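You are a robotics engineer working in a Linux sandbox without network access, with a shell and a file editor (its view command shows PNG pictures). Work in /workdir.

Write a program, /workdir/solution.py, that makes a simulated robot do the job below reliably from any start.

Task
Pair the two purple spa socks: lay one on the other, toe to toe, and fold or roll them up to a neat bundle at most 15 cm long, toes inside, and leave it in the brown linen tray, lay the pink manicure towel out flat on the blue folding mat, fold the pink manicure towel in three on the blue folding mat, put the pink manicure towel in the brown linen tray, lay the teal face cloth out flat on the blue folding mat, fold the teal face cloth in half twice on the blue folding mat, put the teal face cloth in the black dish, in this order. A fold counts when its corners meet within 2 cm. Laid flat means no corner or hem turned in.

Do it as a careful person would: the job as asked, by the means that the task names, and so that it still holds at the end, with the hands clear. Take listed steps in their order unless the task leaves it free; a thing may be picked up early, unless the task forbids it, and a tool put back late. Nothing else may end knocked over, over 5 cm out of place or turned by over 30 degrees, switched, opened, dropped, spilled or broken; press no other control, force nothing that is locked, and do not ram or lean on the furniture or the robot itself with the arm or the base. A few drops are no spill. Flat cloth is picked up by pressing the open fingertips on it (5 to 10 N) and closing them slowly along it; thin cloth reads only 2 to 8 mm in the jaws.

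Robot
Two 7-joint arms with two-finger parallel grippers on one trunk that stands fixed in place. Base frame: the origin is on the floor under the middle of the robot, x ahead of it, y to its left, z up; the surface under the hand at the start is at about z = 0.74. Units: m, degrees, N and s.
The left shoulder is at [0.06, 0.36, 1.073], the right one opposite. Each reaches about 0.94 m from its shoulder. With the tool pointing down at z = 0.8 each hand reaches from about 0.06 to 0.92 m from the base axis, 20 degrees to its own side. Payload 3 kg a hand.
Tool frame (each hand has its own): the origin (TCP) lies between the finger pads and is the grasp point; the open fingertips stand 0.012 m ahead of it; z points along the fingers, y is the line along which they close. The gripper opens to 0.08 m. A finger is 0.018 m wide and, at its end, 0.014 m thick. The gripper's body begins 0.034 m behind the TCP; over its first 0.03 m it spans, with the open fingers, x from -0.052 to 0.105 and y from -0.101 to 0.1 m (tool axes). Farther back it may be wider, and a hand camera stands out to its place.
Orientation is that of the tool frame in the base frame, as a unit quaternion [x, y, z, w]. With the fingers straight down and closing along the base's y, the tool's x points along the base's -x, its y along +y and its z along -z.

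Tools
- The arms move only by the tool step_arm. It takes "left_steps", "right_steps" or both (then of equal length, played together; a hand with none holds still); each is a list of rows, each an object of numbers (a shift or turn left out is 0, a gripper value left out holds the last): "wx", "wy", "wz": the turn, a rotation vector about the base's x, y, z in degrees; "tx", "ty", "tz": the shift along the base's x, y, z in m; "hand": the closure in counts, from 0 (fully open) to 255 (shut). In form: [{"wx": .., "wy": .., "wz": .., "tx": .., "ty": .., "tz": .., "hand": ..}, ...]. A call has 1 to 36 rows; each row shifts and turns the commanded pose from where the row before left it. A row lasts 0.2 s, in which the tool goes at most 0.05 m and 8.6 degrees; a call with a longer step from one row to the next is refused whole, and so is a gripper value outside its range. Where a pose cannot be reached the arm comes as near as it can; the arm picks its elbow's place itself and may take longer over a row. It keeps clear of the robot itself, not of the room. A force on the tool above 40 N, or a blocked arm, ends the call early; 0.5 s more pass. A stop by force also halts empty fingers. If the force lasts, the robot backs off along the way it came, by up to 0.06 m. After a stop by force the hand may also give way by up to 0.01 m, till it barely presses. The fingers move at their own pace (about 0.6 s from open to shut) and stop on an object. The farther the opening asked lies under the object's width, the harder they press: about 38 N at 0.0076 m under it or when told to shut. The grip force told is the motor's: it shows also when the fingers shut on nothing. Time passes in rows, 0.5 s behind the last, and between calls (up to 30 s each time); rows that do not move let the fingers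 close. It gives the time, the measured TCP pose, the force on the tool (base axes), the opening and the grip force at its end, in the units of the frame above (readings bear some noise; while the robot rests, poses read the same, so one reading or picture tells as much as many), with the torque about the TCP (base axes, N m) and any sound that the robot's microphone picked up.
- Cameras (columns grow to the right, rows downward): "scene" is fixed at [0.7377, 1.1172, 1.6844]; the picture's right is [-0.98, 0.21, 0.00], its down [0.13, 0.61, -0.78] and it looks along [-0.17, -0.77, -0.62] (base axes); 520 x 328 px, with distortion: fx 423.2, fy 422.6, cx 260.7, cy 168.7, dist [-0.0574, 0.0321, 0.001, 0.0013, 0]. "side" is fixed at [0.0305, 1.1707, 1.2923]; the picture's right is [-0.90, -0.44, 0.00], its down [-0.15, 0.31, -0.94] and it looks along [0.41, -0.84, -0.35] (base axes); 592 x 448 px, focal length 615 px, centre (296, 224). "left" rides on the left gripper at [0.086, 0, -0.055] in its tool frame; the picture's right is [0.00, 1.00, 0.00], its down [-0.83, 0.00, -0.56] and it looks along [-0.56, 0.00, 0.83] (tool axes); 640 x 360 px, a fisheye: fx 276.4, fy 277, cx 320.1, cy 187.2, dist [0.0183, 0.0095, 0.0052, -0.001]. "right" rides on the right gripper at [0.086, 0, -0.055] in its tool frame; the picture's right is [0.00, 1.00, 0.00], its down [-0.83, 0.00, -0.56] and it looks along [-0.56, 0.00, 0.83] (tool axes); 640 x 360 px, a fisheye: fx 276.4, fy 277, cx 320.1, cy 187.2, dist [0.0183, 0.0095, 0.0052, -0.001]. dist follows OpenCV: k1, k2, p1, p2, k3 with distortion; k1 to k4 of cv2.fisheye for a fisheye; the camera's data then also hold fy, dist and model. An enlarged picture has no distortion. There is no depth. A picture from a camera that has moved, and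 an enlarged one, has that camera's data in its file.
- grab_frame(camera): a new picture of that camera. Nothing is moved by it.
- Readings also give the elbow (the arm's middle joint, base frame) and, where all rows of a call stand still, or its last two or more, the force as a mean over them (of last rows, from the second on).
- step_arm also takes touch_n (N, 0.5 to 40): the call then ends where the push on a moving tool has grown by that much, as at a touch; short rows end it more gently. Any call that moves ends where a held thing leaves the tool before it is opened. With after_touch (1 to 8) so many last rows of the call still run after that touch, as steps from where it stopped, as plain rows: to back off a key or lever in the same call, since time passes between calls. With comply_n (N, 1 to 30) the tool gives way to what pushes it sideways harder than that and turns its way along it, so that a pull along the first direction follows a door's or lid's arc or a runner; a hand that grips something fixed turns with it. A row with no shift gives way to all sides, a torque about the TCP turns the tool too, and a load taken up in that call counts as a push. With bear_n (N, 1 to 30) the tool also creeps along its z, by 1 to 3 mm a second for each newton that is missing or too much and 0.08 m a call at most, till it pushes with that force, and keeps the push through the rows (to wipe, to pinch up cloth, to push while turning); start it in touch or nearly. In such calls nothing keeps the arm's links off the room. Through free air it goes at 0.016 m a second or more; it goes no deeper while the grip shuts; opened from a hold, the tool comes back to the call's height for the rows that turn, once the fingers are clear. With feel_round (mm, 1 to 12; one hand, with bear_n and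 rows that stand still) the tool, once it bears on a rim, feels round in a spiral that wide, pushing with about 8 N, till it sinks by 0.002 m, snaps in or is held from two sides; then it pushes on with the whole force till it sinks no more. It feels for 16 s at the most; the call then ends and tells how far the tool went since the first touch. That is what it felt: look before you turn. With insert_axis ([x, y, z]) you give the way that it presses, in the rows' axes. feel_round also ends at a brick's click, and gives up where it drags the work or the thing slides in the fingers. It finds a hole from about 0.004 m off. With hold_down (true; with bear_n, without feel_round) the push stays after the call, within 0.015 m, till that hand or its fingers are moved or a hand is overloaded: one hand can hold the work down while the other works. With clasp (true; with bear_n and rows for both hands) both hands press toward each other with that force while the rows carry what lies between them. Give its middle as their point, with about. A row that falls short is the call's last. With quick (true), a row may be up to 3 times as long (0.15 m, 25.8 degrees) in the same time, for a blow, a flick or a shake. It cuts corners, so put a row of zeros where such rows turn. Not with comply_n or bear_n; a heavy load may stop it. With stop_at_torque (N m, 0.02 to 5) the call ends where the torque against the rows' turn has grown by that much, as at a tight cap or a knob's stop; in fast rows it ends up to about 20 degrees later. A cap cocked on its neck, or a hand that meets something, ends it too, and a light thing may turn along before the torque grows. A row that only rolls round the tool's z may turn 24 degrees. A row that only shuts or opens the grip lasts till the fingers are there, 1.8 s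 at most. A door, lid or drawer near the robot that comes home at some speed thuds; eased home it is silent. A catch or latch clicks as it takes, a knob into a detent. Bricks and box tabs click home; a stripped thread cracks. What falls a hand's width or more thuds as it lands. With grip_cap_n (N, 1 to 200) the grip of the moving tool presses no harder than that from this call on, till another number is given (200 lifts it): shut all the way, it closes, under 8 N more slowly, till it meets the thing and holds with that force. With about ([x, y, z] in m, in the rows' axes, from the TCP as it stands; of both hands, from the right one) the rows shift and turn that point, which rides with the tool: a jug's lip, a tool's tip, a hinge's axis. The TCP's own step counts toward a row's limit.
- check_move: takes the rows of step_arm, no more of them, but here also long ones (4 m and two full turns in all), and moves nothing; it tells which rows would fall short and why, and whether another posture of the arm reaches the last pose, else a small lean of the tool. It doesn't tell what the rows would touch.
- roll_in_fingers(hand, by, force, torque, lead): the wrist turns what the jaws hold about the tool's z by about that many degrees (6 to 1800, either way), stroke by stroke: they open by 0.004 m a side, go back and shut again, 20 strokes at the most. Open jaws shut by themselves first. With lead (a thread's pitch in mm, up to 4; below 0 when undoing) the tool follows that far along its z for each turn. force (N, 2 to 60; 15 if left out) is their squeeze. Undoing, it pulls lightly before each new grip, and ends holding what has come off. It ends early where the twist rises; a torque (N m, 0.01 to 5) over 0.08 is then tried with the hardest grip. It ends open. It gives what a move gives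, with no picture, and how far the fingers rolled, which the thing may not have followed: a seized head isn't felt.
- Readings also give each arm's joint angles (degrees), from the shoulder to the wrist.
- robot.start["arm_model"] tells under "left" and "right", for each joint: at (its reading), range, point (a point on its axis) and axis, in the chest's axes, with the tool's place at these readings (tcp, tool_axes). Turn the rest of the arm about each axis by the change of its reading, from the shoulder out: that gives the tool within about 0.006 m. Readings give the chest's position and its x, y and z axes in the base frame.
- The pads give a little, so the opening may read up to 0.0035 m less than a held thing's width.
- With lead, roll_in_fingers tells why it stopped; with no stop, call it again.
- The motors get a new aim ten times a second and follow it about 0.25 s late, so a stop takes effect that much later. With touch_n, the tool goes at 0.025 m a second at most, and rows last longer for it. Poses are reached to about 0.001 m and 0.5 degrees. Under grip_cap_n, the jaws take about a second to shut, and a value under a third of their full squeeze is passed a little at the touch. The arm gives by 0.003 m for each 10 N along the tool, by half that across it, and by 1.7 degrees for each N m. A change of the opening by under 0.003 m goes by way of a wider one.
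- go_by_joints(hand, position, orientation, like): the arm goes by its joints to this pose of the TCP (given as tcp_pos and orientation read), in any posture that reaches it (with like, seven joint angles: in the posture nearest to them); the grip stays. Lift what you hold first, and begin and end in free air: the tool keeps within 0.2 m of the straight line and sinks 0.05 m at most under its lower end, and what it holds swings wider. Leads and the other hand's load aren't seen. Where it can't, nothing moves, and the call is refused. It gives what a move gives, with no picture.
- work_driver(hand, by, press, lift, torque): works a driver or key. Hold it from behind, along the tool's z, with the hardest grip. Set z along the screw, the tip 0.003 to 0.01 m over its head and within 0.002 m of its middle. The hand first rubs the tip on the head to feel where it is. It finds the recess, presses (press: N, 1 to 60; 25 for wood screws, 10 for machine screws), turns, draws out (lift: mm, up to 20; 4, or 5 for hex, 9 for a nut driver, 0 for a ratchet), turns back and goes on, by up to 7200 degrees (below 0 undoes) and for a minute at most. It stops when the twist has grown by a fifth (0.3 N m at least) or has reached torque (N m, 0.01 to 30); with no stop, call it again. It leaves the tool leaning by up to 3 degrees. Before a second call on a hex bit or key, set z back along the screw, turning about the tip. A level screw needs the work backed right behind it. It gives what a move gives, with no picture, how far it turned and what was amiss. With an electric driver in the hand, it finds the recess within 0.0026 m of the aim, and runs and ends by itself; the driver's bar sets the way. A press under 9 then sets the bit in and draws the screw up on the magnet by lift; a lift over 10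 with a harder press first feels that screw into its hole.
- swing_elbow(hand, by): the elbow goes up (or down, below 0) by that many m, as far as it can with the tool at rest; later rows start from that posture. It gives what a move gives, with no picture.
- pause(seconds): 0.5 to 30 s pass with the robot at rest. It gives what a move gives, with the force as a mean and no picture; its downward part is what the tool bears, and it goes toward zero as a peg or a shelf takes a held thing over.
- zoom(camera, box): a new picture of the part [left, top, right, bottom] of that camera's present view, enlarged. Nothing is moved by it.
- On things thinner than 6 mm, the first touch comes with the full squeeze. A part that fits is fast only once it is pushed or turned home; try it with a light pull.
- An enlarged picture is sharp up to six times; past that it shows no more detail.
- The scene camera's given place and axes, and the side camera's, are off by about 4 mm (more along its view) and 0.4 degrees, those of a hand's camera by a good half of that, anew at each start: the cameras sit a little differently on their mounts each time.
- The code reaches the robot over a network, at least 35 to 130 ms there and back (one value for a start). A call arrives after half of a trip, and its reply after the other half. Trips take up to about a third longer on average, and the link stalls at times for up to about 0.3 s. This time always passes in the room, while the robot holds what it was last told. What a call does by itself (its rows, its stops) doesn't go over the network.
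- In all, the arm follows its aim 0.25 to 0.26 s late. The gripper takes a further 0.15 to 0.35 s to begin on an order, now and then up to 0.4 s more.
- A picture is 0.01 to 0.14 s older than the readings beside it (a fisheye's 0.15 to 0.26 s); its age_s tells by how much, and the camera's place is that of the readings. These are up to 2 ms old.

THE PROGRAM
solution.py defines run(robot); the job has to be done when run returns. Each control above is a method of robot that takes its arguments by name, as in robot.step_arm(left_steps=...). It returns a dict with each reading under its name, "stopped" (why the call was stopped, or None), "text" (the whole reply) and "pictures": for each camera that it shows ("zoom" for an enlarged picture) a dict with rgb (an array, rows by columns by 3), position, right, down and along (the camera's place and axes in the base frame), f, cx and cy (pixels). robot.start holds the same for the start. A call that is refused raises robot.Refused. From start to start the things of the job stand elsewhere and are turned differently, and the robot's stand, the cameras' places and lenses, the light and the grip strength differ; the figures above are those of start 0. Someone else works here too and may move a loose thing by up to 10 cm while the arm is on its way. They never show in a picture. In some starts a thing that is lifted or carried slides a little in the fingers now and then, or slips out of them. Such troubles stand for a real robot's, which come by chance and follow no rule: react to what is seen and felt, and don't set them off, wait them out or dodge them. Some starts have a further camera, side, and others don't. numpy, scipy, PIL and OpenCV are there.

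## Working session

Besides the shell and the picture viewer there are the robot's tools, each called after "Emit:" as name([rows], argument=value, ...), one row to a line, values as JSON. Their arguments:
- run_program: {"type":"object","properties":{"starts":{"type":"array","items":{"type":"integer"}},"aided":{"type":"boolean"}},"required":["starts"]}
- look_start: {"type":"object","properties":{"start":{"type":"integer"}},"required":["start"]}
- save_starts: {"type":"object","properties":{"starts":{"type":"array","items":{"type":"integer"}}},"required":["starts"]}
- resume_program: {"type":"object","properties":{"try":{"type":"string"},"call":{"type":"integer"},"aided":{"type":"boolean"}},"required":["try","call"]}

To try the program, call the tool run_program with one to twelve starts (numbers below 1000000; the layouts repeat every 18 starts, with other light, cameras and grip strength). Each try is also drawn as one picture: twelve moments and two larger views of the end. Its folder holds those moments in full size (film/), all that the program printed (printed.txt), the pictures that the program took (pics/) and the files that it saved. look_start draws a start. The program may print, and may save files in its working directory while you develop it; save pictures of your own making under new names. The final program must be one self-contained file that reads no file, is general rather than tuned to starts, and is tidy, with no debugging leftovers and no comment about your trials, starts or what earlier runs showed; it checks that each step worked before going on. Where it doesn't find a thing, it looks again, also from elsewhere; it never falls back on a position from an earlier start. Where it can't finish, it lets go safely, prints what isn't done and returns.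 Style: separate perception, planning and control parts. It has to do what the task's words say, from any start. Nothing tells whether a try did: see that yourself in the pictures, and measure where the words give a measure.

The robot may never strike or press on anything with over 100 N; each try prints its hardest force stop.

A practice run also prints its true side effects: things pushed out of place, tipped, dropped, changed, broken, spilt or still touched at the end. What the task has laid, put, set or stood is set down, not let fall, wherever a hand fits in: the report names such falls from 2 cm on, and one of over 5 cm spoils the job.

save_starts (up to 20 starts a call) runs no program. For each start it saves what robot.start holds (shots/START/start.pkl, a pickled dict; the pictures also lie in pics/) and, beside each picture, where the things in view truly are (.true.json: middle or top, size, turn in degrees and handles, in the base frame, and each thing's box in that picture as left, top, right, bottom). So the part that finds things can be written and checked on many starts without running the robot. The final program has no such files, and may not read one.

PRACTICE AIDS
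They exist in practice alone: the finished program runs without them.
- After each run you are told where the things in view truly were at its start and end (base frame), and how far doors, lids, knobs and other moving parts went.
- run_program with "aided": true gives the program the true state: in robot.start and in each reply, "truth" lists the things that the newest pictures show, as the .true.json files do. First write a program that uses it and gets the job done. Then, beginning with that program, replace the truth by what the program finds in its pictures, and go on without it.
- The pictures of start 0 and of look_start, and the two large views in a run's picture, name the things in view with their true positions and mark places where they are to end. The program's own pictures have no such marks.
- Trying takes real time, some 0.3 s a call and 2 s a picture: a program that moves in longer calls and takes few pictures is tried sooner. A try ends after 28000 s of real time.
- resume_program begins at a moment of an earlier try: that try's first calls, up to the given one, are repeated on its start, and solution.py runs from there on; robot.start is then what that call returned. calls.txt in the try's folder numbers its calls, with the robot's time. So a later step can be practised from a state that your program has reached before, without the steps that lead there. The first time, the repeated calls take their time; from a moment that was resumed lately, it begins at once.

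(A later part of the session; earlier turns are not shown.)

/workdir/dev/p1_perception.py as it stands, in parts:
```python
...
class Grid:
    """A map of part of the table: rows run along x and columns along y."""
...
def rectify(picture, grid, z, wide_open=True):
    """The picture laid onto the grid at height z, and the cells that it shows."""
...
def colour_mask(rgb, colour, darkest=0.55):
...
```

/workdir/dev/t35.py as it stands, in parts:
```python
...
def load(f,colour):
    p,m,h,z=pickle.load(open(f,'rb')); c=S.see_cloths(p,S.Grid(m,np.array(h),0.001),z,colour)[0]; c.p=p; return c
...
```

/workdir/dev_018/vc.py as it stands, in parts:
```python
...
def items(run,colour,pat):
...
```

View /workdir/v/a.png

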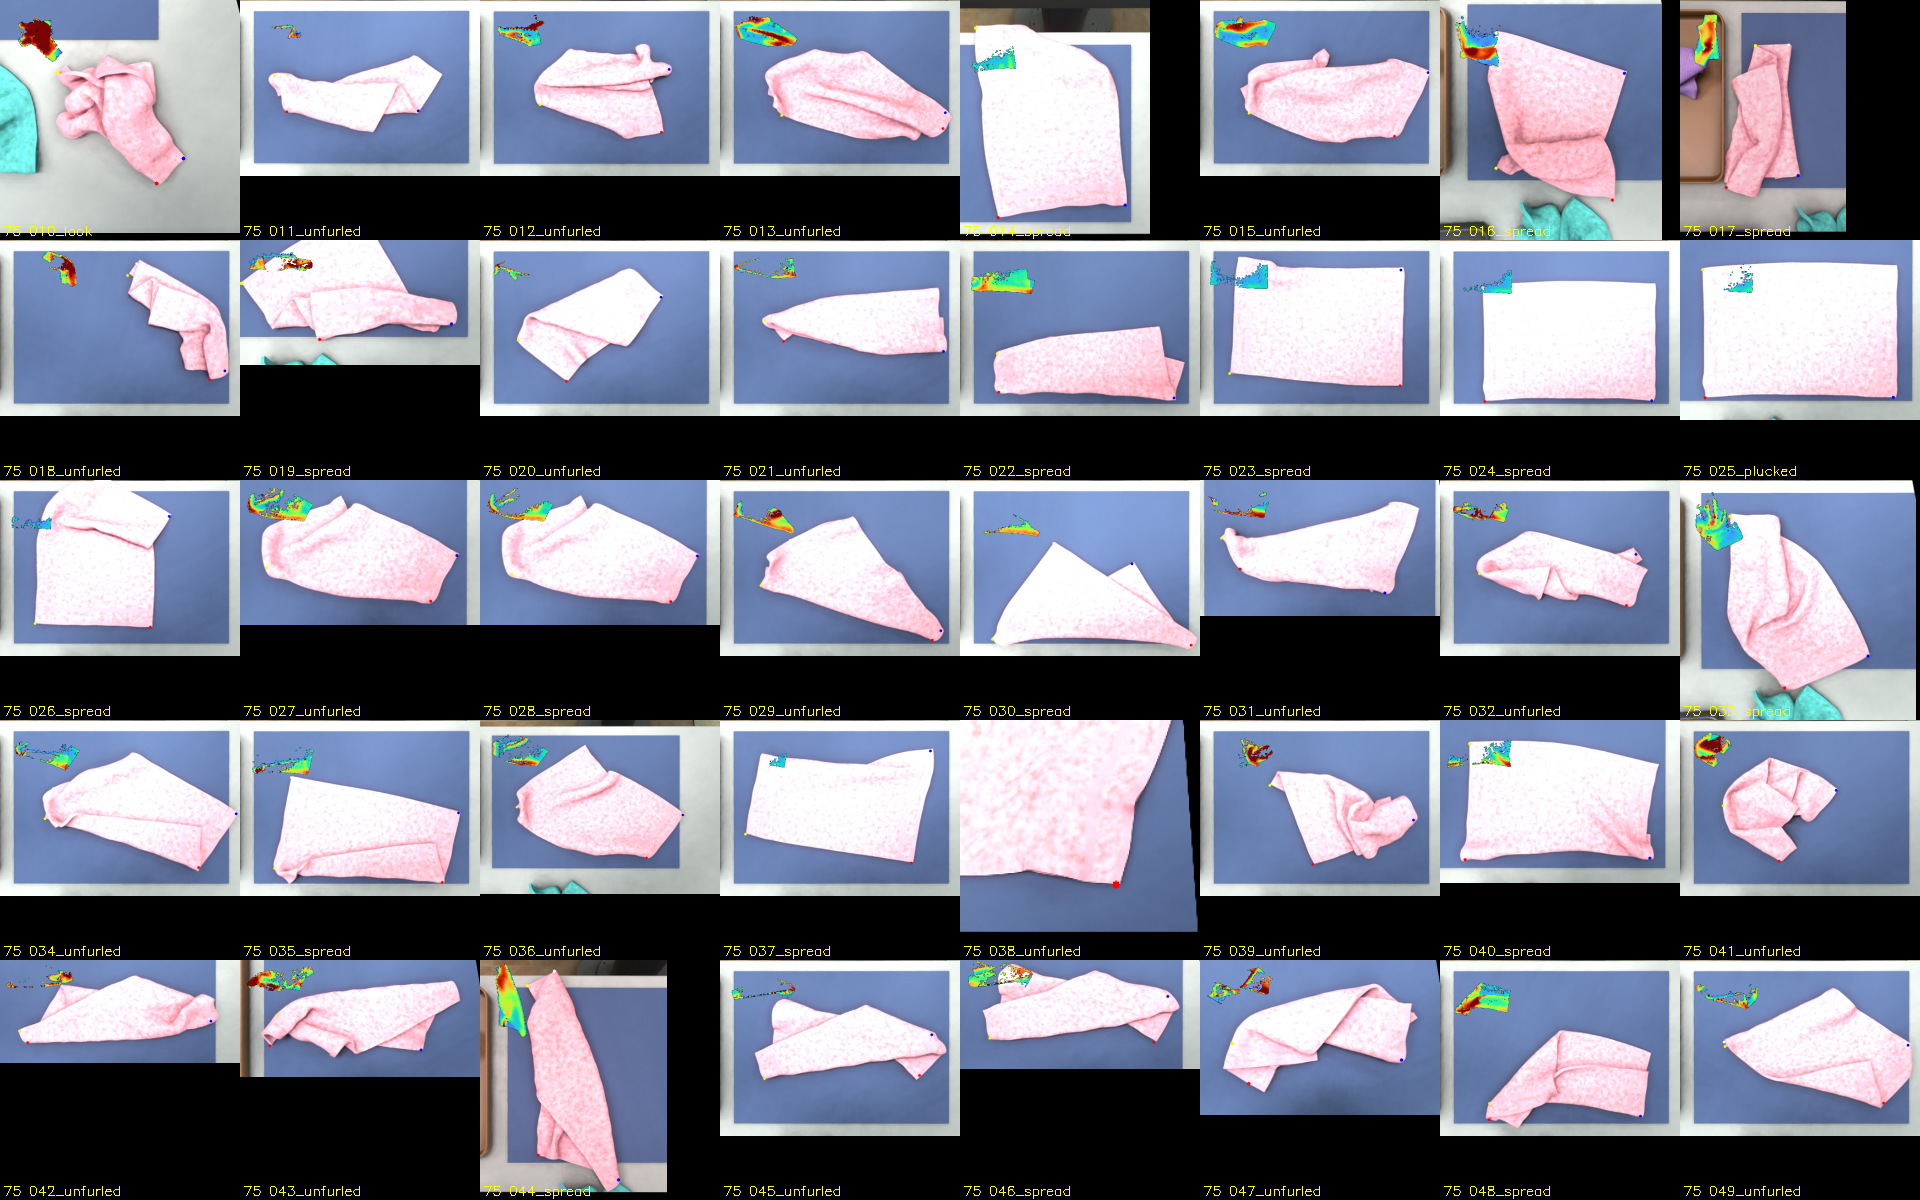

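```bash
cd /workdir/dev; cat > t36.py <<'EOF'
import sys,glob,pickle,re,numpy as np,cv2
sys.path.insert(0,'/workdir'); import solution as S
from vc import items
ims=[]
for f,lab in items('/workdir/runs/019_start75','pink','.'):
    p,m,h,z=pickle.load(open(f,'rb'))
    out=[]
    for q in p:
        rgb=q['rgb']; blue=S.colour_mask(rgb,'blue'); lin=(rgb/255.)**2.2
        out.append('%s pos %s mean %.0f lin %.3f matshare %.2f mat %s clip %.2f'%(rgb.shape[:2],q['position'].round(2),rgb.mean(),lin.mean(),blue.mean(),np.median(rgb[blue],0),(rgb.min(2)>245).mean()))
    print(lab,out[0],'|',out[1].split('mean')[1][:48])
    if lab[:2] in ('16','17','23','24','38','44'): ims+= [cv2.resize(q['rgb'],(400,300)) for q in p]
cv2.imwrite('/workdir/v/a.png',np.vstack([np.hstack(ims[i:i+4]) for i in range(0,12,4)])[...,::-1])
EOF
python3 t36.py
```

```text
10look (640, 640) pos [0.62 0.05 1.16] mean 191 lin 0.566 matshare 0.21 mat [109. 134. 184.] clip 0.04 |  186 lin 0.542 matshare 0.24 mat [103. 126. 174.
11unfurled (640, 640) pos [ 0.43 -0.13  1.17] mean 163 lin 0.455 matshare 0.34 mat [119. 143. 196.] clip 0.15 |  150 lin 0.389 matshare 0.33 mat [109. 133. 183.
12unfurled (640, 640) pos [ 0.43 -0.13  1.17] mean 155 lin 0.413 matshare 0.32 mat [107. 131. 180.] clip 0.08 |  148 lin 0.379 matshare 0.31 mat [106. 129. 178.
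13unfurled (640, 640) pos [ 0.43 -0.13  1.17] mean 155 lin 0.416 matshare 0.29 mat [104. 126. 175.] clip 0.06 |  148 lin 0.382 matshare 0.28 mat [104. 126. 174.
14spread (640, 640) pos [ 0.4  -0.03  1.24] mean 189 lin 0.617 matshare 0.21 mat [113. 137. 189.] clip 0.33 |  178 lin 0.555 matshare 0.24 mat [107. 130. 178.
15unfurled (640, 640) pos [ 0.43 -0.13  1.17] mean 156 lin 0.425 matshare 0.28 mat [102. 124. 172.] clip 0.05 |  151 lin 0.394 matshare 0.27 mat [103. 125. 172.
16spread (640, 640) pos [ 0.35 -0.21  1.24] mean 162 lin 0.438 matshare 0.35 mat [ 97. 119. 164.] clip 0.04 |  176 lin 0.513 matshare 0.31 mat [110. 134. 184.
17spread (640, 640) pos [ 0.47 -0.33  1.24] mean 141 lin 0.310 matshare 0.30 mat [ 88. 102. 142.] clip 0.00 |  135 lin 0.286 matshare 0.31 mat [ 87. 101. 140.
18unfurled (640, 640) pos [ 0.43 -0.13  1.17] mean 150 lin 0.386 matshare 0.35 mat [108. 132. 182.] clip 0.07 |  147 lin 0.374 matshare 0.35 mat [108. 133. 182.
19spread (640, 640) pos [ 0.53 -0.09  1.06] mean 179 lin 0.516 matshare 0.41 mat [112. 136. 187.] clip 0.15 |  181 lin 0.529 matshare 0.46 mat [113. 137. 188.
20unfurled (640, 640) pos [ 0.43 -0.13  1.17] mean 161 lin 0.446 matshare 0.32 mat [113. 137. 188.] clip 0.16 |  161 lin 0.448 matshare 0.31 mat [117. 142. 194.
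21unfurled (640, 640) pos [ 0.43 -0.13  1.17] mean 157 lin 0.425 matshare 0.31 mat [109. 133. 183.] clip 0.12 |  155 lin 0.416 matshare 0.31 mat [111. 135. 186.
22spread (640, 640) pos [ 0.43 -0.13  1.17] mean 150 lin 0.387 matshare 0.31 mat [108. 132. 181.] clip 0.04 |  141 lin 0.342 matshare 0.30 mat [101. 124. 170.
23spread (640, 640) pos [ 0.43 -0.13  1.17] mean 170 lin 0.509 matshare 0.17 mat [106. 128. 176.] clip 0.21 |  166 lin 0.492 matshare 0.16 mat [108. 129. 177.
24spread (640, 640) pos [ 0.43 -0.13  1.17] mean 179 lin 0.554 matshare 0.18 mat [123. 148. 203.] clip 0.29 |  169 lin 0.501 matshare 0.17 mat [113. 137. 187.
25plucked (640, 640) pos [ 0.46 -0.11  1.13] mean 192 lin 0.614 matshare 0.24 mat [116. 140. 192.] clip 0.32 |  189 lin 0.607 matshare 0.23 mat [116. 140. 191.
26spread (640, 640) pos [ 0.43 -0.13  1.17] mean 166 lin 0.481 matshare 0.22 mat [107. 128. 177.] clip 0.19 |  161 lin 0.456 matshare 0.21 mat [106. 128. 176.
27unfurled (640, 640) pos [ 0.44 -0.11  1.1 ] mean 164 lin 0.466 matshare 0.34 mat [109. 133. 183.] clip 0.11 |  158 lin 0.442 matshare 0.33 mat [108. 132. 181.
28spread (640, 640) pos [ 0.44 -0.11  1.1 ] mean 169 lin 0.490 matshare 0.34 mat [115. 140. 192.] clip 0.17 |  159 lin 0.449 matshare 0.33 mat [110. 133. 183.
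29unfurled (640, 640) pos [ 0.43 -0.13  1.17] mean 157 lin 0.426 matshare 0.29 mat [111. 136. 186.] clip 0.13 |  149 lin 0.389 matshare 0.28 mat [106. 129. 177.
30spread (640, 640) pos [ 0.43 -0.13  1.17] mean 171 lin 0.498 matshare 0.30 mat [127. 154. 211.] clip 0.20 |  148 lin 0.382 matshare 0.29 mat [106. 130. 178.
31unfurled (640, 640) pos [ 0.44 -0.13  1.1 ] mean 165 lin 0.470 matshare 0.39 mat [118. 143. 195.] clip 0.17 |  153 lin 0.411 matshare 0.38 mat [109. 133. 182.
32unfurled (640, 640) pos [ 0.43 -0.13  1.17] mean 154 lin 0.411 matshare 0.33 mat [108. 132. 181.] clip 0.08 |  140 lin 0.336 matshare 0.31 mat [100. 122. 168.
33spread (640, 640) pos [ 0.38 -0.18  1.24] mean 173 lin 0.497 matshare 0.36 mat [113. 137. 188.] clip 0.12 |  167 lin 0.468 matshare 0.33 mat [110. 133. 183.
34unfurled (640, 640) pos [ 0.43 -0.13  1.17] mean 166 lin 0.476 matshare 0.27 mat [113. 137. 189.] clip 0.16 |  156 lin 0.425 matshare 0.26 mat [108. 131. 181.
35spread (640, 640) pos [ 0.43 -0.13  1.17] mean 166 lin 0.474 matshare 0.25 mat [116. 140. 193.] clip 0.13 |  164 lin 0.470 matshare 0.24 mat [116. 142. 194.
36unfurled (640, 640) pos [ 0.44 -0.09  1.23] mean 157 lin 0.424 matshare 0.18 mat [104. 127. 174.] clip 0.04 |  160 lin 0.447 matshare 0.17 mat [109. 132. 181.
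37spread (640, 640) pos [ 0.43 -0.13  1.17] mean 169 lin 0.501 matshare 0.22 mat [112. 134. 184.] clip 0.23 |  159 lin 0.447 matshare 0.21 mat [107. 128. 176.
38unfurled (640, 640) pos [ 0.49 -0.02  1.02] mean 204 lin 0.685 matshare 0.33 mat [ 94. 113. 157.] clip 0.21 |  225 lin 0.805 matshare 0.28 mat [122. 147. 201.
39unfurled (640, 640) pos [ 0.43 -0.13  1.17] mean 153 lin 0.402 matshare 0.33 mat [110. 134. 184.] clip 0.08 |  154 lin 0.407 matshare 0.33 mat [113. 137. 188.
40spread (640, 640) pos [ 0.46 -0.1   1.1 ] mean 183 lin 0.561 matshare 0.28 mat [114. 139. 190.] clip 0.23 |  178 lin 0.543 matshare 0.28 mat [113. 137. 187.
41unfurled (640, 640) pos [ 0.43 -0.13  1.17] mean 143 lin 0.349 matshare 0.34 mat [101. 123. 170.] clip 0.03 |  144 lin 0.358 matshare 0.33 mat [105. 128. 176.
42unfurled (640, 640) pos [ 0.43 -0.1   1.12] mean 159 lin 0.435 matshare 0.37 mat [109. 133. 182.] clip 0.10 |  161 lin 0.454 matshare 0.36 mat [113. 138. 189.
43unfurled (640, 640) pos [ 0.42 -0.16  1.12] mean 148 lin 0.390 matshare 0.36 mat [101. 122. 169.] clip 0.08 |  148 lin 0.387 matshare 0.34 mat [106. 128. 177.
44spread (640, 640) pos [ 0.44 -0.24  1.24] mean 148 lin 0.363 matshare 0.35 mat [ 96. 111. 154.] clip 0.00 |  150 lin 0.378 matshare 0.36 mat [102. 118. 163.
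45unfurled (640, 640) pos [ 0.43 -0.13  1.17] mean 156 lin 0.422 matshare 0.30 mat [107. 128. 176.] clip 0.11 |  156 lin 0.428 matshare 0.29 mat [110. 133. 184.
46spread (640, 640) pos [ 0.42 -0.11  1.11] mean 156 lin 0.427 matshare 0.36 mat [104. 125. 173.] clip 0.09 |  156 lin 0.429 matshare 0.36 mat [106. 129. 177.
47unfurled (640, 640) pos [ 0.42 -0.14  1.06] mean 162 lin 0.451 matshare 0.47 mat [110. 132. 183.] clip 0.15 |  142 lin 0.354 matshare 0.43 mat [ 98. 119. 164.
48spread (640, 640) pos [ 0.43 -0.13  1.17] mean 151 lin 0.393 matshare 0.32 mat [107. 131. 180.] clip 0.04 |  148 lin 0.379 matshare 0.31 mat [107. 131. 181.
49unfurled (640, 640) pos [ 0.43 -0.13  1.17] mean 160 lin 0.449 matshare 0.26 mat [111. 134. 183.] clip 0.11 |  162 lin 0.461 matshare 0.26 mat [114. 137. 188.
```

View /workdir/v/a.png

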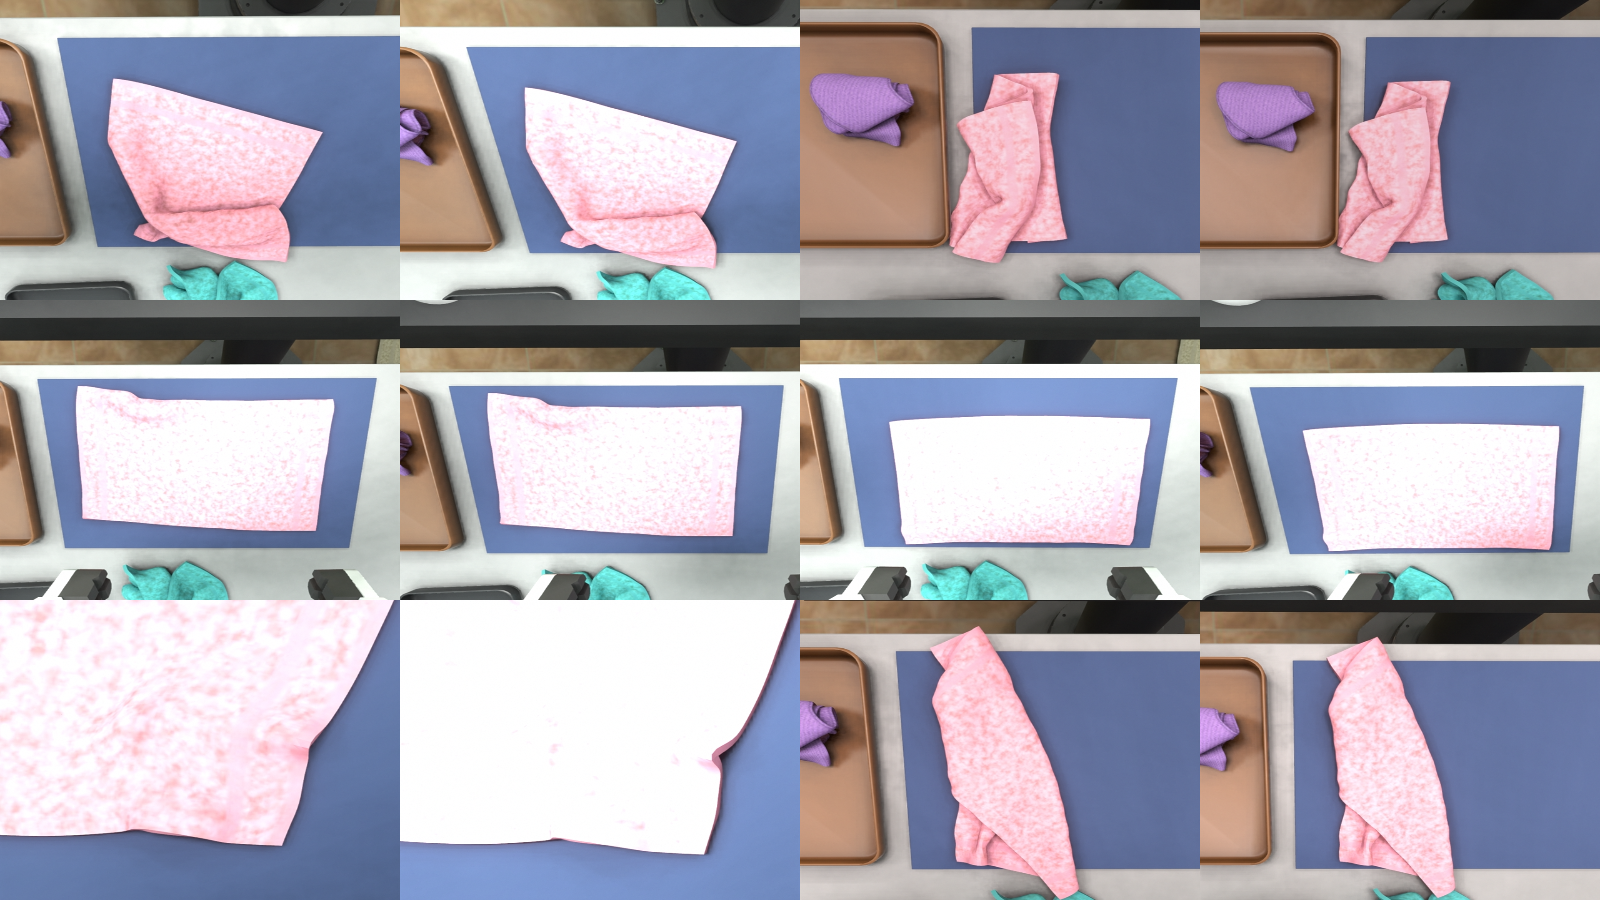

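```bash
cd /workdir/dev; cat > t37.py <<'EOF'
import sys,glob,pickle,re,numpy as np,cv2
sys.path.insert(0,'/workdir'); import solution as S
from vc import items
import os
for run in sorted(sum((glob.glob('/workdir/runs/'+g) for g in sys.argv[1].split(',')),[])):
    res=[]; mats=[]
    for f,lab in items(run,'pink','.')[1:12]:
        p,m,h,z=pickle.load(open(f,'rb')); g=S.Grid(m,np.array(h),0.003)
        rgb,seen=S.rectify(p[0],g,z); blue=S.colour_mask(rgb,'blue')&seen
        if blue.sum()<500: continue
        hull=cv2.fillConvexPoly(np.zeros(g.shape,np.uint8),cv2.convexHull(cv2.findNonZero(blue.astype(np.uint8))),1)>0
        cloth=hull&~blue&(rgb[...,0]>150)
        res.append((rgb[cloth].min(1)>245).mean()); mats.append(np.median(rgb[blue][:,2]))
    if res: print(run[-11:],'white %.2f max %.2f mat %d'%(np.median(res),max(res),np.median(mats)),end=' | ')
print()
for f in sorted(glob.glob('/workdir/runs/019_start75/pics/*.png'))[:0]: print(f)
for f in sorted(glob.glob('/workdir/runs/019_start75/d*_wide.pkl')+glob.glob('/workdir/runs/019_start75/d*_near*.pkl')):
    q=pickle.load(open(f,'rb')); q=q[0] if isinstance(q,tuple) else q; rgb=q['rgb']; blue=S.colour_mask(rgb,'blue')
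    print(f[-16:],q['position'].round(2),'mean %.0f centre %.0f'%(rgb.mean(),rgb[90:270,160:480].mean()),np.median(rgb[blue],0))
EOF
python3 t37.py '013_*,014_*,015_*,016_*,017_*,019_*'; ls ../runs/019_start75/pics | head -20; ls ../runs/019_start75/pics | wc -l
```

```text
/014_start0 white 0.00 max 0.00 mat 120 | /014_start2 white 0.00 max 0.00 mat 107 | /014_start4 white 0.00 max 0.02 mat 145 | /015_start0 white 0.00 max 0.00 mat 121 | 015_start10 white 0.00 max 0.00 mat 137 | 015_start16 white 0.00 max 0.01 mat 137 | /015_start2 white 0.00 max 0.00 mat 109 | /015_start7 white 0.00 max 0.00 mat 113 | 017_start30 white 0.00 max 0.00 mat 116 | 017_start32 white 0.00 max 0.00 mat 119 | 017_start34 white 0.00 max 0.00 mat 124 | 017_start36 white 0.00 max 0.00 mat 123 | 017_start38 white 0.00 max 0.00 mat 115 | 017_start40 white 0.01 max 0.18 mat 153 | 019_start72 white 0.00 max 0.00 mat 124 | 019_start73 white 0.00 max 0.00 mat 126 | 019_start75 white 0.34 max 0.74 mat 178 | 019_start77 white 0.00 max 0.00 mat 112 | 019_start78 white 0.00 max 0.00 mat 144 | 019_start80 white 0.00 max 0.02 mat 160 | 019_start81 white 0.00 max 0.01 mat 145 | 019_start83 white 0.00 max 0.00 mat 104 | 019_start85 white 0.00 max 0.00 mat 127 | 019_start86 white 0.00 max 0.00 mat 116 | 019_start87 white 0.00 max 0.00 mat 134 | 019_start89 white 0.00 max 0.00 mat 138 | 
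75/d001_wide.pkl [ 0.45 -0.2   1.22] mean 118 centre 107 [ 74.  85. 121.]
75/d007_wide.pkl [ 0.42 -0.54  1.22] mean 120 centre 125 [ 75.  87. 123.]
75/d009_wide.pkl [ 0.42 -0.55  1.22] mean 123 centre 129 [ 76.  88. 125.]
10_nearbrown.pkl [ 0.38 -0.57  0.91] mean 87 centre 72 [ 86.  98. 137.]
75/d012_wide.pkl [ 0.43 -0.54  1.22] mean 127 centre 132 [ 80.  92. 130.]
75/d037_wide.pkl [0.53 0.02 1.22] mean 147 centre 168 [ 80.  96. 134.]
000_left.json
000_left.png
000_right.json
000_right.png
000_scene.json
000_scene.png
000_side.json
000_side.png
002_right.json
002_right.png
005_left.json
005_left.png
006_zoom.json
006_zoom.png
008_zoom.json
008_zoom.png
011_zoom.json
011_zoom.png
013_zoom.json
013_zoom.png
432
```

```bash
cd /workdir/dev; cat > t38.py <<'EOF'
import sys,glob,json,numpy as np,cv2
sys.path.insert(0,'/workdir'); import solution as S
run='/workdir/runs/'+sys.argv[1]; mat=np.array(eval(sys.argv[2])); g=S.Grid(mat,np.array([0.16,0.23]),0.005); rows=[]
for f in sorted(glob.glob(run+'/pics/*.json')):
    if 'true' in f or 'scene' in f or 'side' in f: continue
    q=json.load(open(f)); q={k:(np.array(v) if isinstance(v,list) else v) for k,v in q.items()}; q['rgb']=cv2.imread(f[:-4]+'png')[...,::-1].copy()
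    if 'position' not in q or q['position'][2]>1.5: continue
    rgb,seen=S.rectify(q,g,0.743); blue=S.colour_mask(rgb,'blue')&seen
    if blue.sum()<300: continue
    print(f[-14:-5],q['position'].round(2),q['along'].round(2),'mean %.0f'%q['rgb'].mean(),'centre %.0f'%q['rgb'][90:270,160:480].mean(),'mat',np.median(rgb[blue][:,2]))
EOF
python3 t38.py 019_start75 '(0.43,-0.13)' | head -70
```

```text
/000_left [0.49 0.12 1.14] [ 0.56 -0.   -0.83] mean 148 centre 159 mat 144.0
000_right [ 0.43 -0.42  1.11] [ 0.56 -0.   -0.83] mean 134 centre 122 mat 133.0
002_right [ 0.45 -0.2   1.22] [ 0.21  0.   -0.98] mean 118 centre 107 mat 121.0
/005_left [ 0.43 -0.03  1.17] [ 0.21 -0.   -0.98] mean 139 centre 132 mat 155.0
/006_zoom [ 0.43 -0.03  1.17] [ 0.21 -0.   -0.98] mean 149 centre 137 mat 194.0
/008_zoom [ 0.43 -0.13  1.17] [ 0.21  0.   -0.98] mean 138 centre 134 mat 176.0
/011_zoom [0.48 0.38 1.24] [ 0.22  0.   -0.98] mean 211 centre 240 mat 203.0
/013_zoom [0.48 0.28 1.24] [ 0.21 -0.   -0.98] mean 213 centre 232 mat 199.0
/027_zoom [0.47 0.38 1.23] [ 0.21 -0.   -0.98] mean 199 centre 237 mat 184.0
/029_zoom [0.47 0.28 1.23] [ 0.21  0.   -0.98] mean 214 centre 236 mat 197.0
/043_zoom [0.47 0.36 1.23] [ 0.21 -0.   -0.98] mean 207 centre 241 mat 191.0
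/045_zoom [0.47 0.26 1.23] [ 0.21  0.   -0.98] mean 219 centre 239 mat 200.0
/058_zoom [0.47 0.32 1.23] [ 0.21 -0.   -0.98] mean 208 centre 244 mat 194.0
/061_zoom [0.47 0.22 1.23] [ 0.21  0.   -0.98] mean 194 centre 238 mat 175.0
/063_left [0.42 0.26 0.88] [ 0.34 -0.46 -0.82] mean 153 centre 146 mat 176.0
/076_zoom [0.56 0.32 1.06] [ 0.21 -0.   -0.98] mean 214 centre 254 mat 191.0
080_right [ 0.42 -0.54  1.22] [ 0.21  0.   -0.98] mean 120 centre 125 mat 124.0
/093_zoom [ 0.02 -0.92  1.46] [ 0.4   0.63 -0.66] mean 131 centre 112 mat 136.0
/099_zoom [0.47 0.07 1.02] [ 0.21  0.   -0.98] mean 141 centre 141 mat 180.0
/101_zoom [ 0.47 -0.03  1.02] [ 0.21  0.   -0.98] mean 139 centre 135 mat 171.0
103_right [ 0.42 -0.55  1.22] [ 0.21  0.   -0.98] mean 123 centre 129 mat 125.0
106_right [ 0.48 -0.12  0.9 ] [ 0.04  0.56 -0.83] mean 103 centre 82 mat 102.0
/113_zoom [ 0.02 -0.92  1.46] [ 0.4   0.63 -0.66] mean 123 centre 113 mat 169.0
/120_zoom [ 0.38 -0.59  1.02] [ 0.22  0.01 -0.98] mean 129 centre 133 mat 151.0
126_right [ 0.43 -0.54  1.22] [ 0.21 -0.   -0.98] mean 127 centre 132 mat 131.0
/128_zoom [0.61 0.13 1.02] [ 0.35  0.   -0.94] mean 190 centre 142 mat 184.0
/131_zoom [0.61 0.03 1.02] [ 0.35  0.   -0.94] mean 197 centre 161 mat 201.0
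/133_zoom [0.62 0.13 1.06] [ 0.39 -0.   -0.92] mean 198 centre 150 mat 195.0
/135_zoom [0.62 0.03 1.05] [ 0.39  0.   -0.92] mean 191 centre 152 mat 192.0
/137_zoom [0.62 0.15 1.15] [ 0.44  0.   -0.9 ] mean 186 centre 165 mat 174.0
/139_zoom [0.62 0.05 1.15] [ 0.44 -0.   -0.9 ] mean 191 centre 179 mat 184.0
/154_zoom [ 0.43 -0.03  1.16] [ 0.21  0.   -0.98] mean 150 centre 142 mat 181.0
/156_zoom [ 0.43 -0.13  1.16] [ 0.21 -0.   -0.98] mean 163 centre 157 mat 193.0
/158_left [ 0.39 -0.1   0.9 ] [ 0.43  0.36 -0.83] mean 150 centre 148 mat 131.0
/172_zoom [ 0.43 -0.03  1.16] [ 0.21 -0.   -0.98] mean 148 centre 140 mat 176.0
/174_zoom [ 0.43 -0.13  1.16] [ 0.21 -0.   -0.98] mean 155 centre 149 mat 178.0
/176_left [0.43 0.02 0.88] [ 0.46 -0.32 -0.83] mean 137 centre 134 mat 122.0
/188_zoom [ 0.43 -0.03  1.16] [ 0.21  0.   -0.98] mean 148 centre 137 mat 173.0
/190_zoom [ 0.43 -0.13  1.16] [ 0.21 -0.   -0.98] mean 155 centre 145 mat 174.0
/194_left [0.55 0.17 0.87] [-0.36 -0.66 -0.66] mean 142 centre 148 mat 144.0
/210_zoom [ 0.43 -0.03  1.16] [ 0.21 -0.   -0.98] mean 165 centre 182 mat 181.0
/213_zoom [ 0.43 -0.13  1.16] [ 0.21  0.   -0.98] mean 157 centre 183 mat 163.0
/216_zoom [0.41 0.06 1.24] [ 0.21  0.   -0.98] mean 184 centre 188 mat 192.0
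/218_zoom [ 0.41 -0.04  1.24] [ 0.21 -0.   -0.98] mean 177 centre 193 mat 178.0
/220_zoom [0.4  0.07 1.23] [ 0.21  0.   -0.98] mean 178 centre 188 mat 178.0
/222_zoom [ 0.4  -0.03  1.23] [ 0.21  0.   -0.98] mean 189 centre 212 mat 189.0
/236_zoom [ 0.43 -0.03  1.16] [ 0.21  0.   -0.98] mean 151 centre 137 mat 172.0
/238_zoom [ 0.43 -0.13  1.16] [ 0.21 -0.   -0.98] mean 156 centre 141 mat 171.0
/241_left [0.42 0.18 0.88] [-0.08 -0.61 -0.79] mean 130 centre 133 mat 126.0
/257_zoom [ 0.43 -0.03  1.16] [ 0.21 -0.01 -0.98] mean 164 centre 152 mat 197.0
/259_zoom [ 0.43 -0.13  1.16] [ 0.21 -0.   -0.98] mean 156 centre 148 mat 179.0
/262_zoom [ 0.36 -0.11  1.24] [ 0.44  0.   -0.9 ] mean 176 centre 173 mat 180.0
/264_zoom [ 0.36 -0.21  1.24] [ 0.43 -0.   -0.9 ] mean 162 centre 165 mat 158.0
/267_left [0.43 0.01 0.87] [-0.19 -0.62 -0.76] mean 119 centre 139 mat 129.0
/284_zoom [ 0.43 -0.03  1.16] [ 0.21 -0.   -0.98] mean 138 centre 134 mat 173.0
/286_zoom [ 0.43 -0.13  1.16] [ 0.21 -0.   -0.98] mean 141 centre 138 mat 171.0
/290_zoom [ 0.47 -0.43  1.24] [ 0.22  0.   -0.98] mean 135 centre 128 mat 140.0
/292_zoom [ 0.47 -0.33  1.24] [ 0.21  0.   -0.98] mean 141 centre 134 mat 143.0
294_right [ 0.47 -0.25  0.89] [ 0.39 -0.42 -0.82] mean 96 centre 98 mat 100.0
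/305_zoom [ 0.43 -0.03  1.16] [ 0.22 -0.01 -0.98] mean 147 centre 151 mat 181.0
/307_zoom [ 0.43 -0.13  1.16] [ 0.21  0.01 -0.98] mean 150 centre 157 mat 180.0
/310_left [0.58 0.12 0.87] [-0.64 -0.45 -0.62] mean 142 centre 155 mat 147.0
/326_zoom [ 0.43 -0.03  1.16] [ 0.21  0.   -0.98] mean 165 centre 154 mat 203.0
/328_zoom [ 0.43 -0.13  1.16] [ 0.21 -0.   -0.98] mean 159 centre 152 mat 192.0
/331_zoom [0.53 0.01 1.06] [ 0.21 -0.   -0.98] mean 181 centre 189 mat 188.0
/333_zoom [ 0.53 -0.09  1.06] [ 0.21  0.   -0.98] mean 179 centre 197 mat 187.0
/335_left [ 0.52 -0.13  0.89] [ 0.28 -0.49 -0.83] mean 148 centre 143 mat 162.0
/345_zoom [ 0.43 -0.03  1.16] [ 0.21  0.   -0.98] mean 161 centre 155 mat 193.0
/348_zoom [ 0.43 -0.13  1.16] [ 0.21 -0.   -0.98] mean 161 centre 163 mat 187.0
/350_left [ 0.48 -0.08  0.89] [-0.02 -0.57 -0.82] mean 129 centre 135 mat 145.0
```

```bash
cd /workdir/dev; ls; wc -l p*.py devlib.py; cat p0_head.py
```

```text
base0.py
build.sh
cam.py
devlib.py
e1.py
e10.py
e2.py
e3.py
e4.py
e5.py
e6.py
e7.py
e8.py
e9.py
elook.py
lib.py
mock.py
mock2.py
mont.py
mont2.py
old_p1.py
old_p2.py
old_p3.py
old_p4.py
p0_head.py
p1_perception.py
p2_planning.py
p3_control.py
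p4_job.py
r0.py
r12.py
r13.py
r14.py
r15.py
r16.py
r7.py
r8.py
r9.py
rows.py
t1.py
t10.py
t11.py
t12.py
t13.py
t14.py
t15.py
t16.py
t17.py
t18.py
t19.py
t2.py
t20.py
t21.py
t22.py
t23.py
t24.py
t25.py
t26.py
t27.py
t28.py
t29.py
t3.py
t30.py
t31.py
t32.py
t33.py
t34.py
t35.py
t36.py
t37.py
t38.py
t4.py
t5.py
t6.py
t7.py
t8.py
t9.py
ticket
vc.py
vflat.py
vg.py
    74 p0_head.py
   612 p1_perception.py
   499 p2_planning.py
   353 p3_control.py
   473 p4_job.py
    57 devlib.py
  2068 total
"""Pairs and bundles two socks, and flattens, folds and stows a towel and a face cloth.

The file has four parts: perception (pictures to shapes on the table), planning (shapes to
grips and paths), control (grips and paths to robot calls) and the job that ties them together.
Lengths are in metres and angles in degrees, in the base frame.
"""
from contextlib import suppress
from dataclasses import dataclass, replace
from functools import cached_property
from itertools import combinations

import cv2
import numpy as np
from scipy.spatial.transform import Rotation

cv2.setNumThreads(1)

HANDS = ("left", "right")
SIDE = {"left": 1.0, "right": -1.0}
OTHER = {"left": "right", "right": "left"}
SHOULDER = {"left": np.array([0.06, 0.36, 1.073]), "right": np.array([0.06, -0.36, 1.073])}
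X, Y = np.array([1.0, 0.0]), np.array([0.0, 1.0])
TABLE_Z = 0.74
MAT_Z = 0.743
FINGERTIP = 0.012           # how far the fingertips stand ahead of the TCP
FINGER_THICKNESS = 0.014
FULL_OPENING = 0.08
CAMERA_IN_TOOL = np.array([0.086, 0.0, -0.055])
CAMERA_AXES_IN_TOOL = np.array([[0.0, 1.0, 0.0], [-0.8274, 0.0, -0.5617], [-0.5617, 0.0, 0.8274]])


def unit(v):
    v = np.asarray(v, float)
    return v / (np.linalg.norm(v) + 1e-12)


def dist(a, b):
    return float(np.linalg.norm(np.asarray(a, float) - np.asarray(b, float)))


def scatter(points):
    """The greatest distance between two of these points."""
    points = np.asarray(points)
    return float(np.linalg.norm(points[:, None] - points[None], axis=2).max())


def heading(v):
    return float(np.degrees(np.arctan2(v[1], v[0])))


def direction(angle):
    return np.array([np.cos(np.radians(angle)), np.sin(np.radians(angle))])


def perp(v):
    return np.array([-v[1], v[0]])


def turned(v, angle):
    return v * np.cos(np.radians(angle)) + perp(v) * np.sin(np.radians(angle))


def cross(a, b):
    return a[..., 0] * b[..., 1] - a[..., 1] * b[..., 0]


def wrap(angle, middle=0.0, period=360.0):
    return (angle - middle + period / 2) % period - period / 2 + middle


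def at(xy, z):
    return np.array([xy[0], xy[1], z], float)
```

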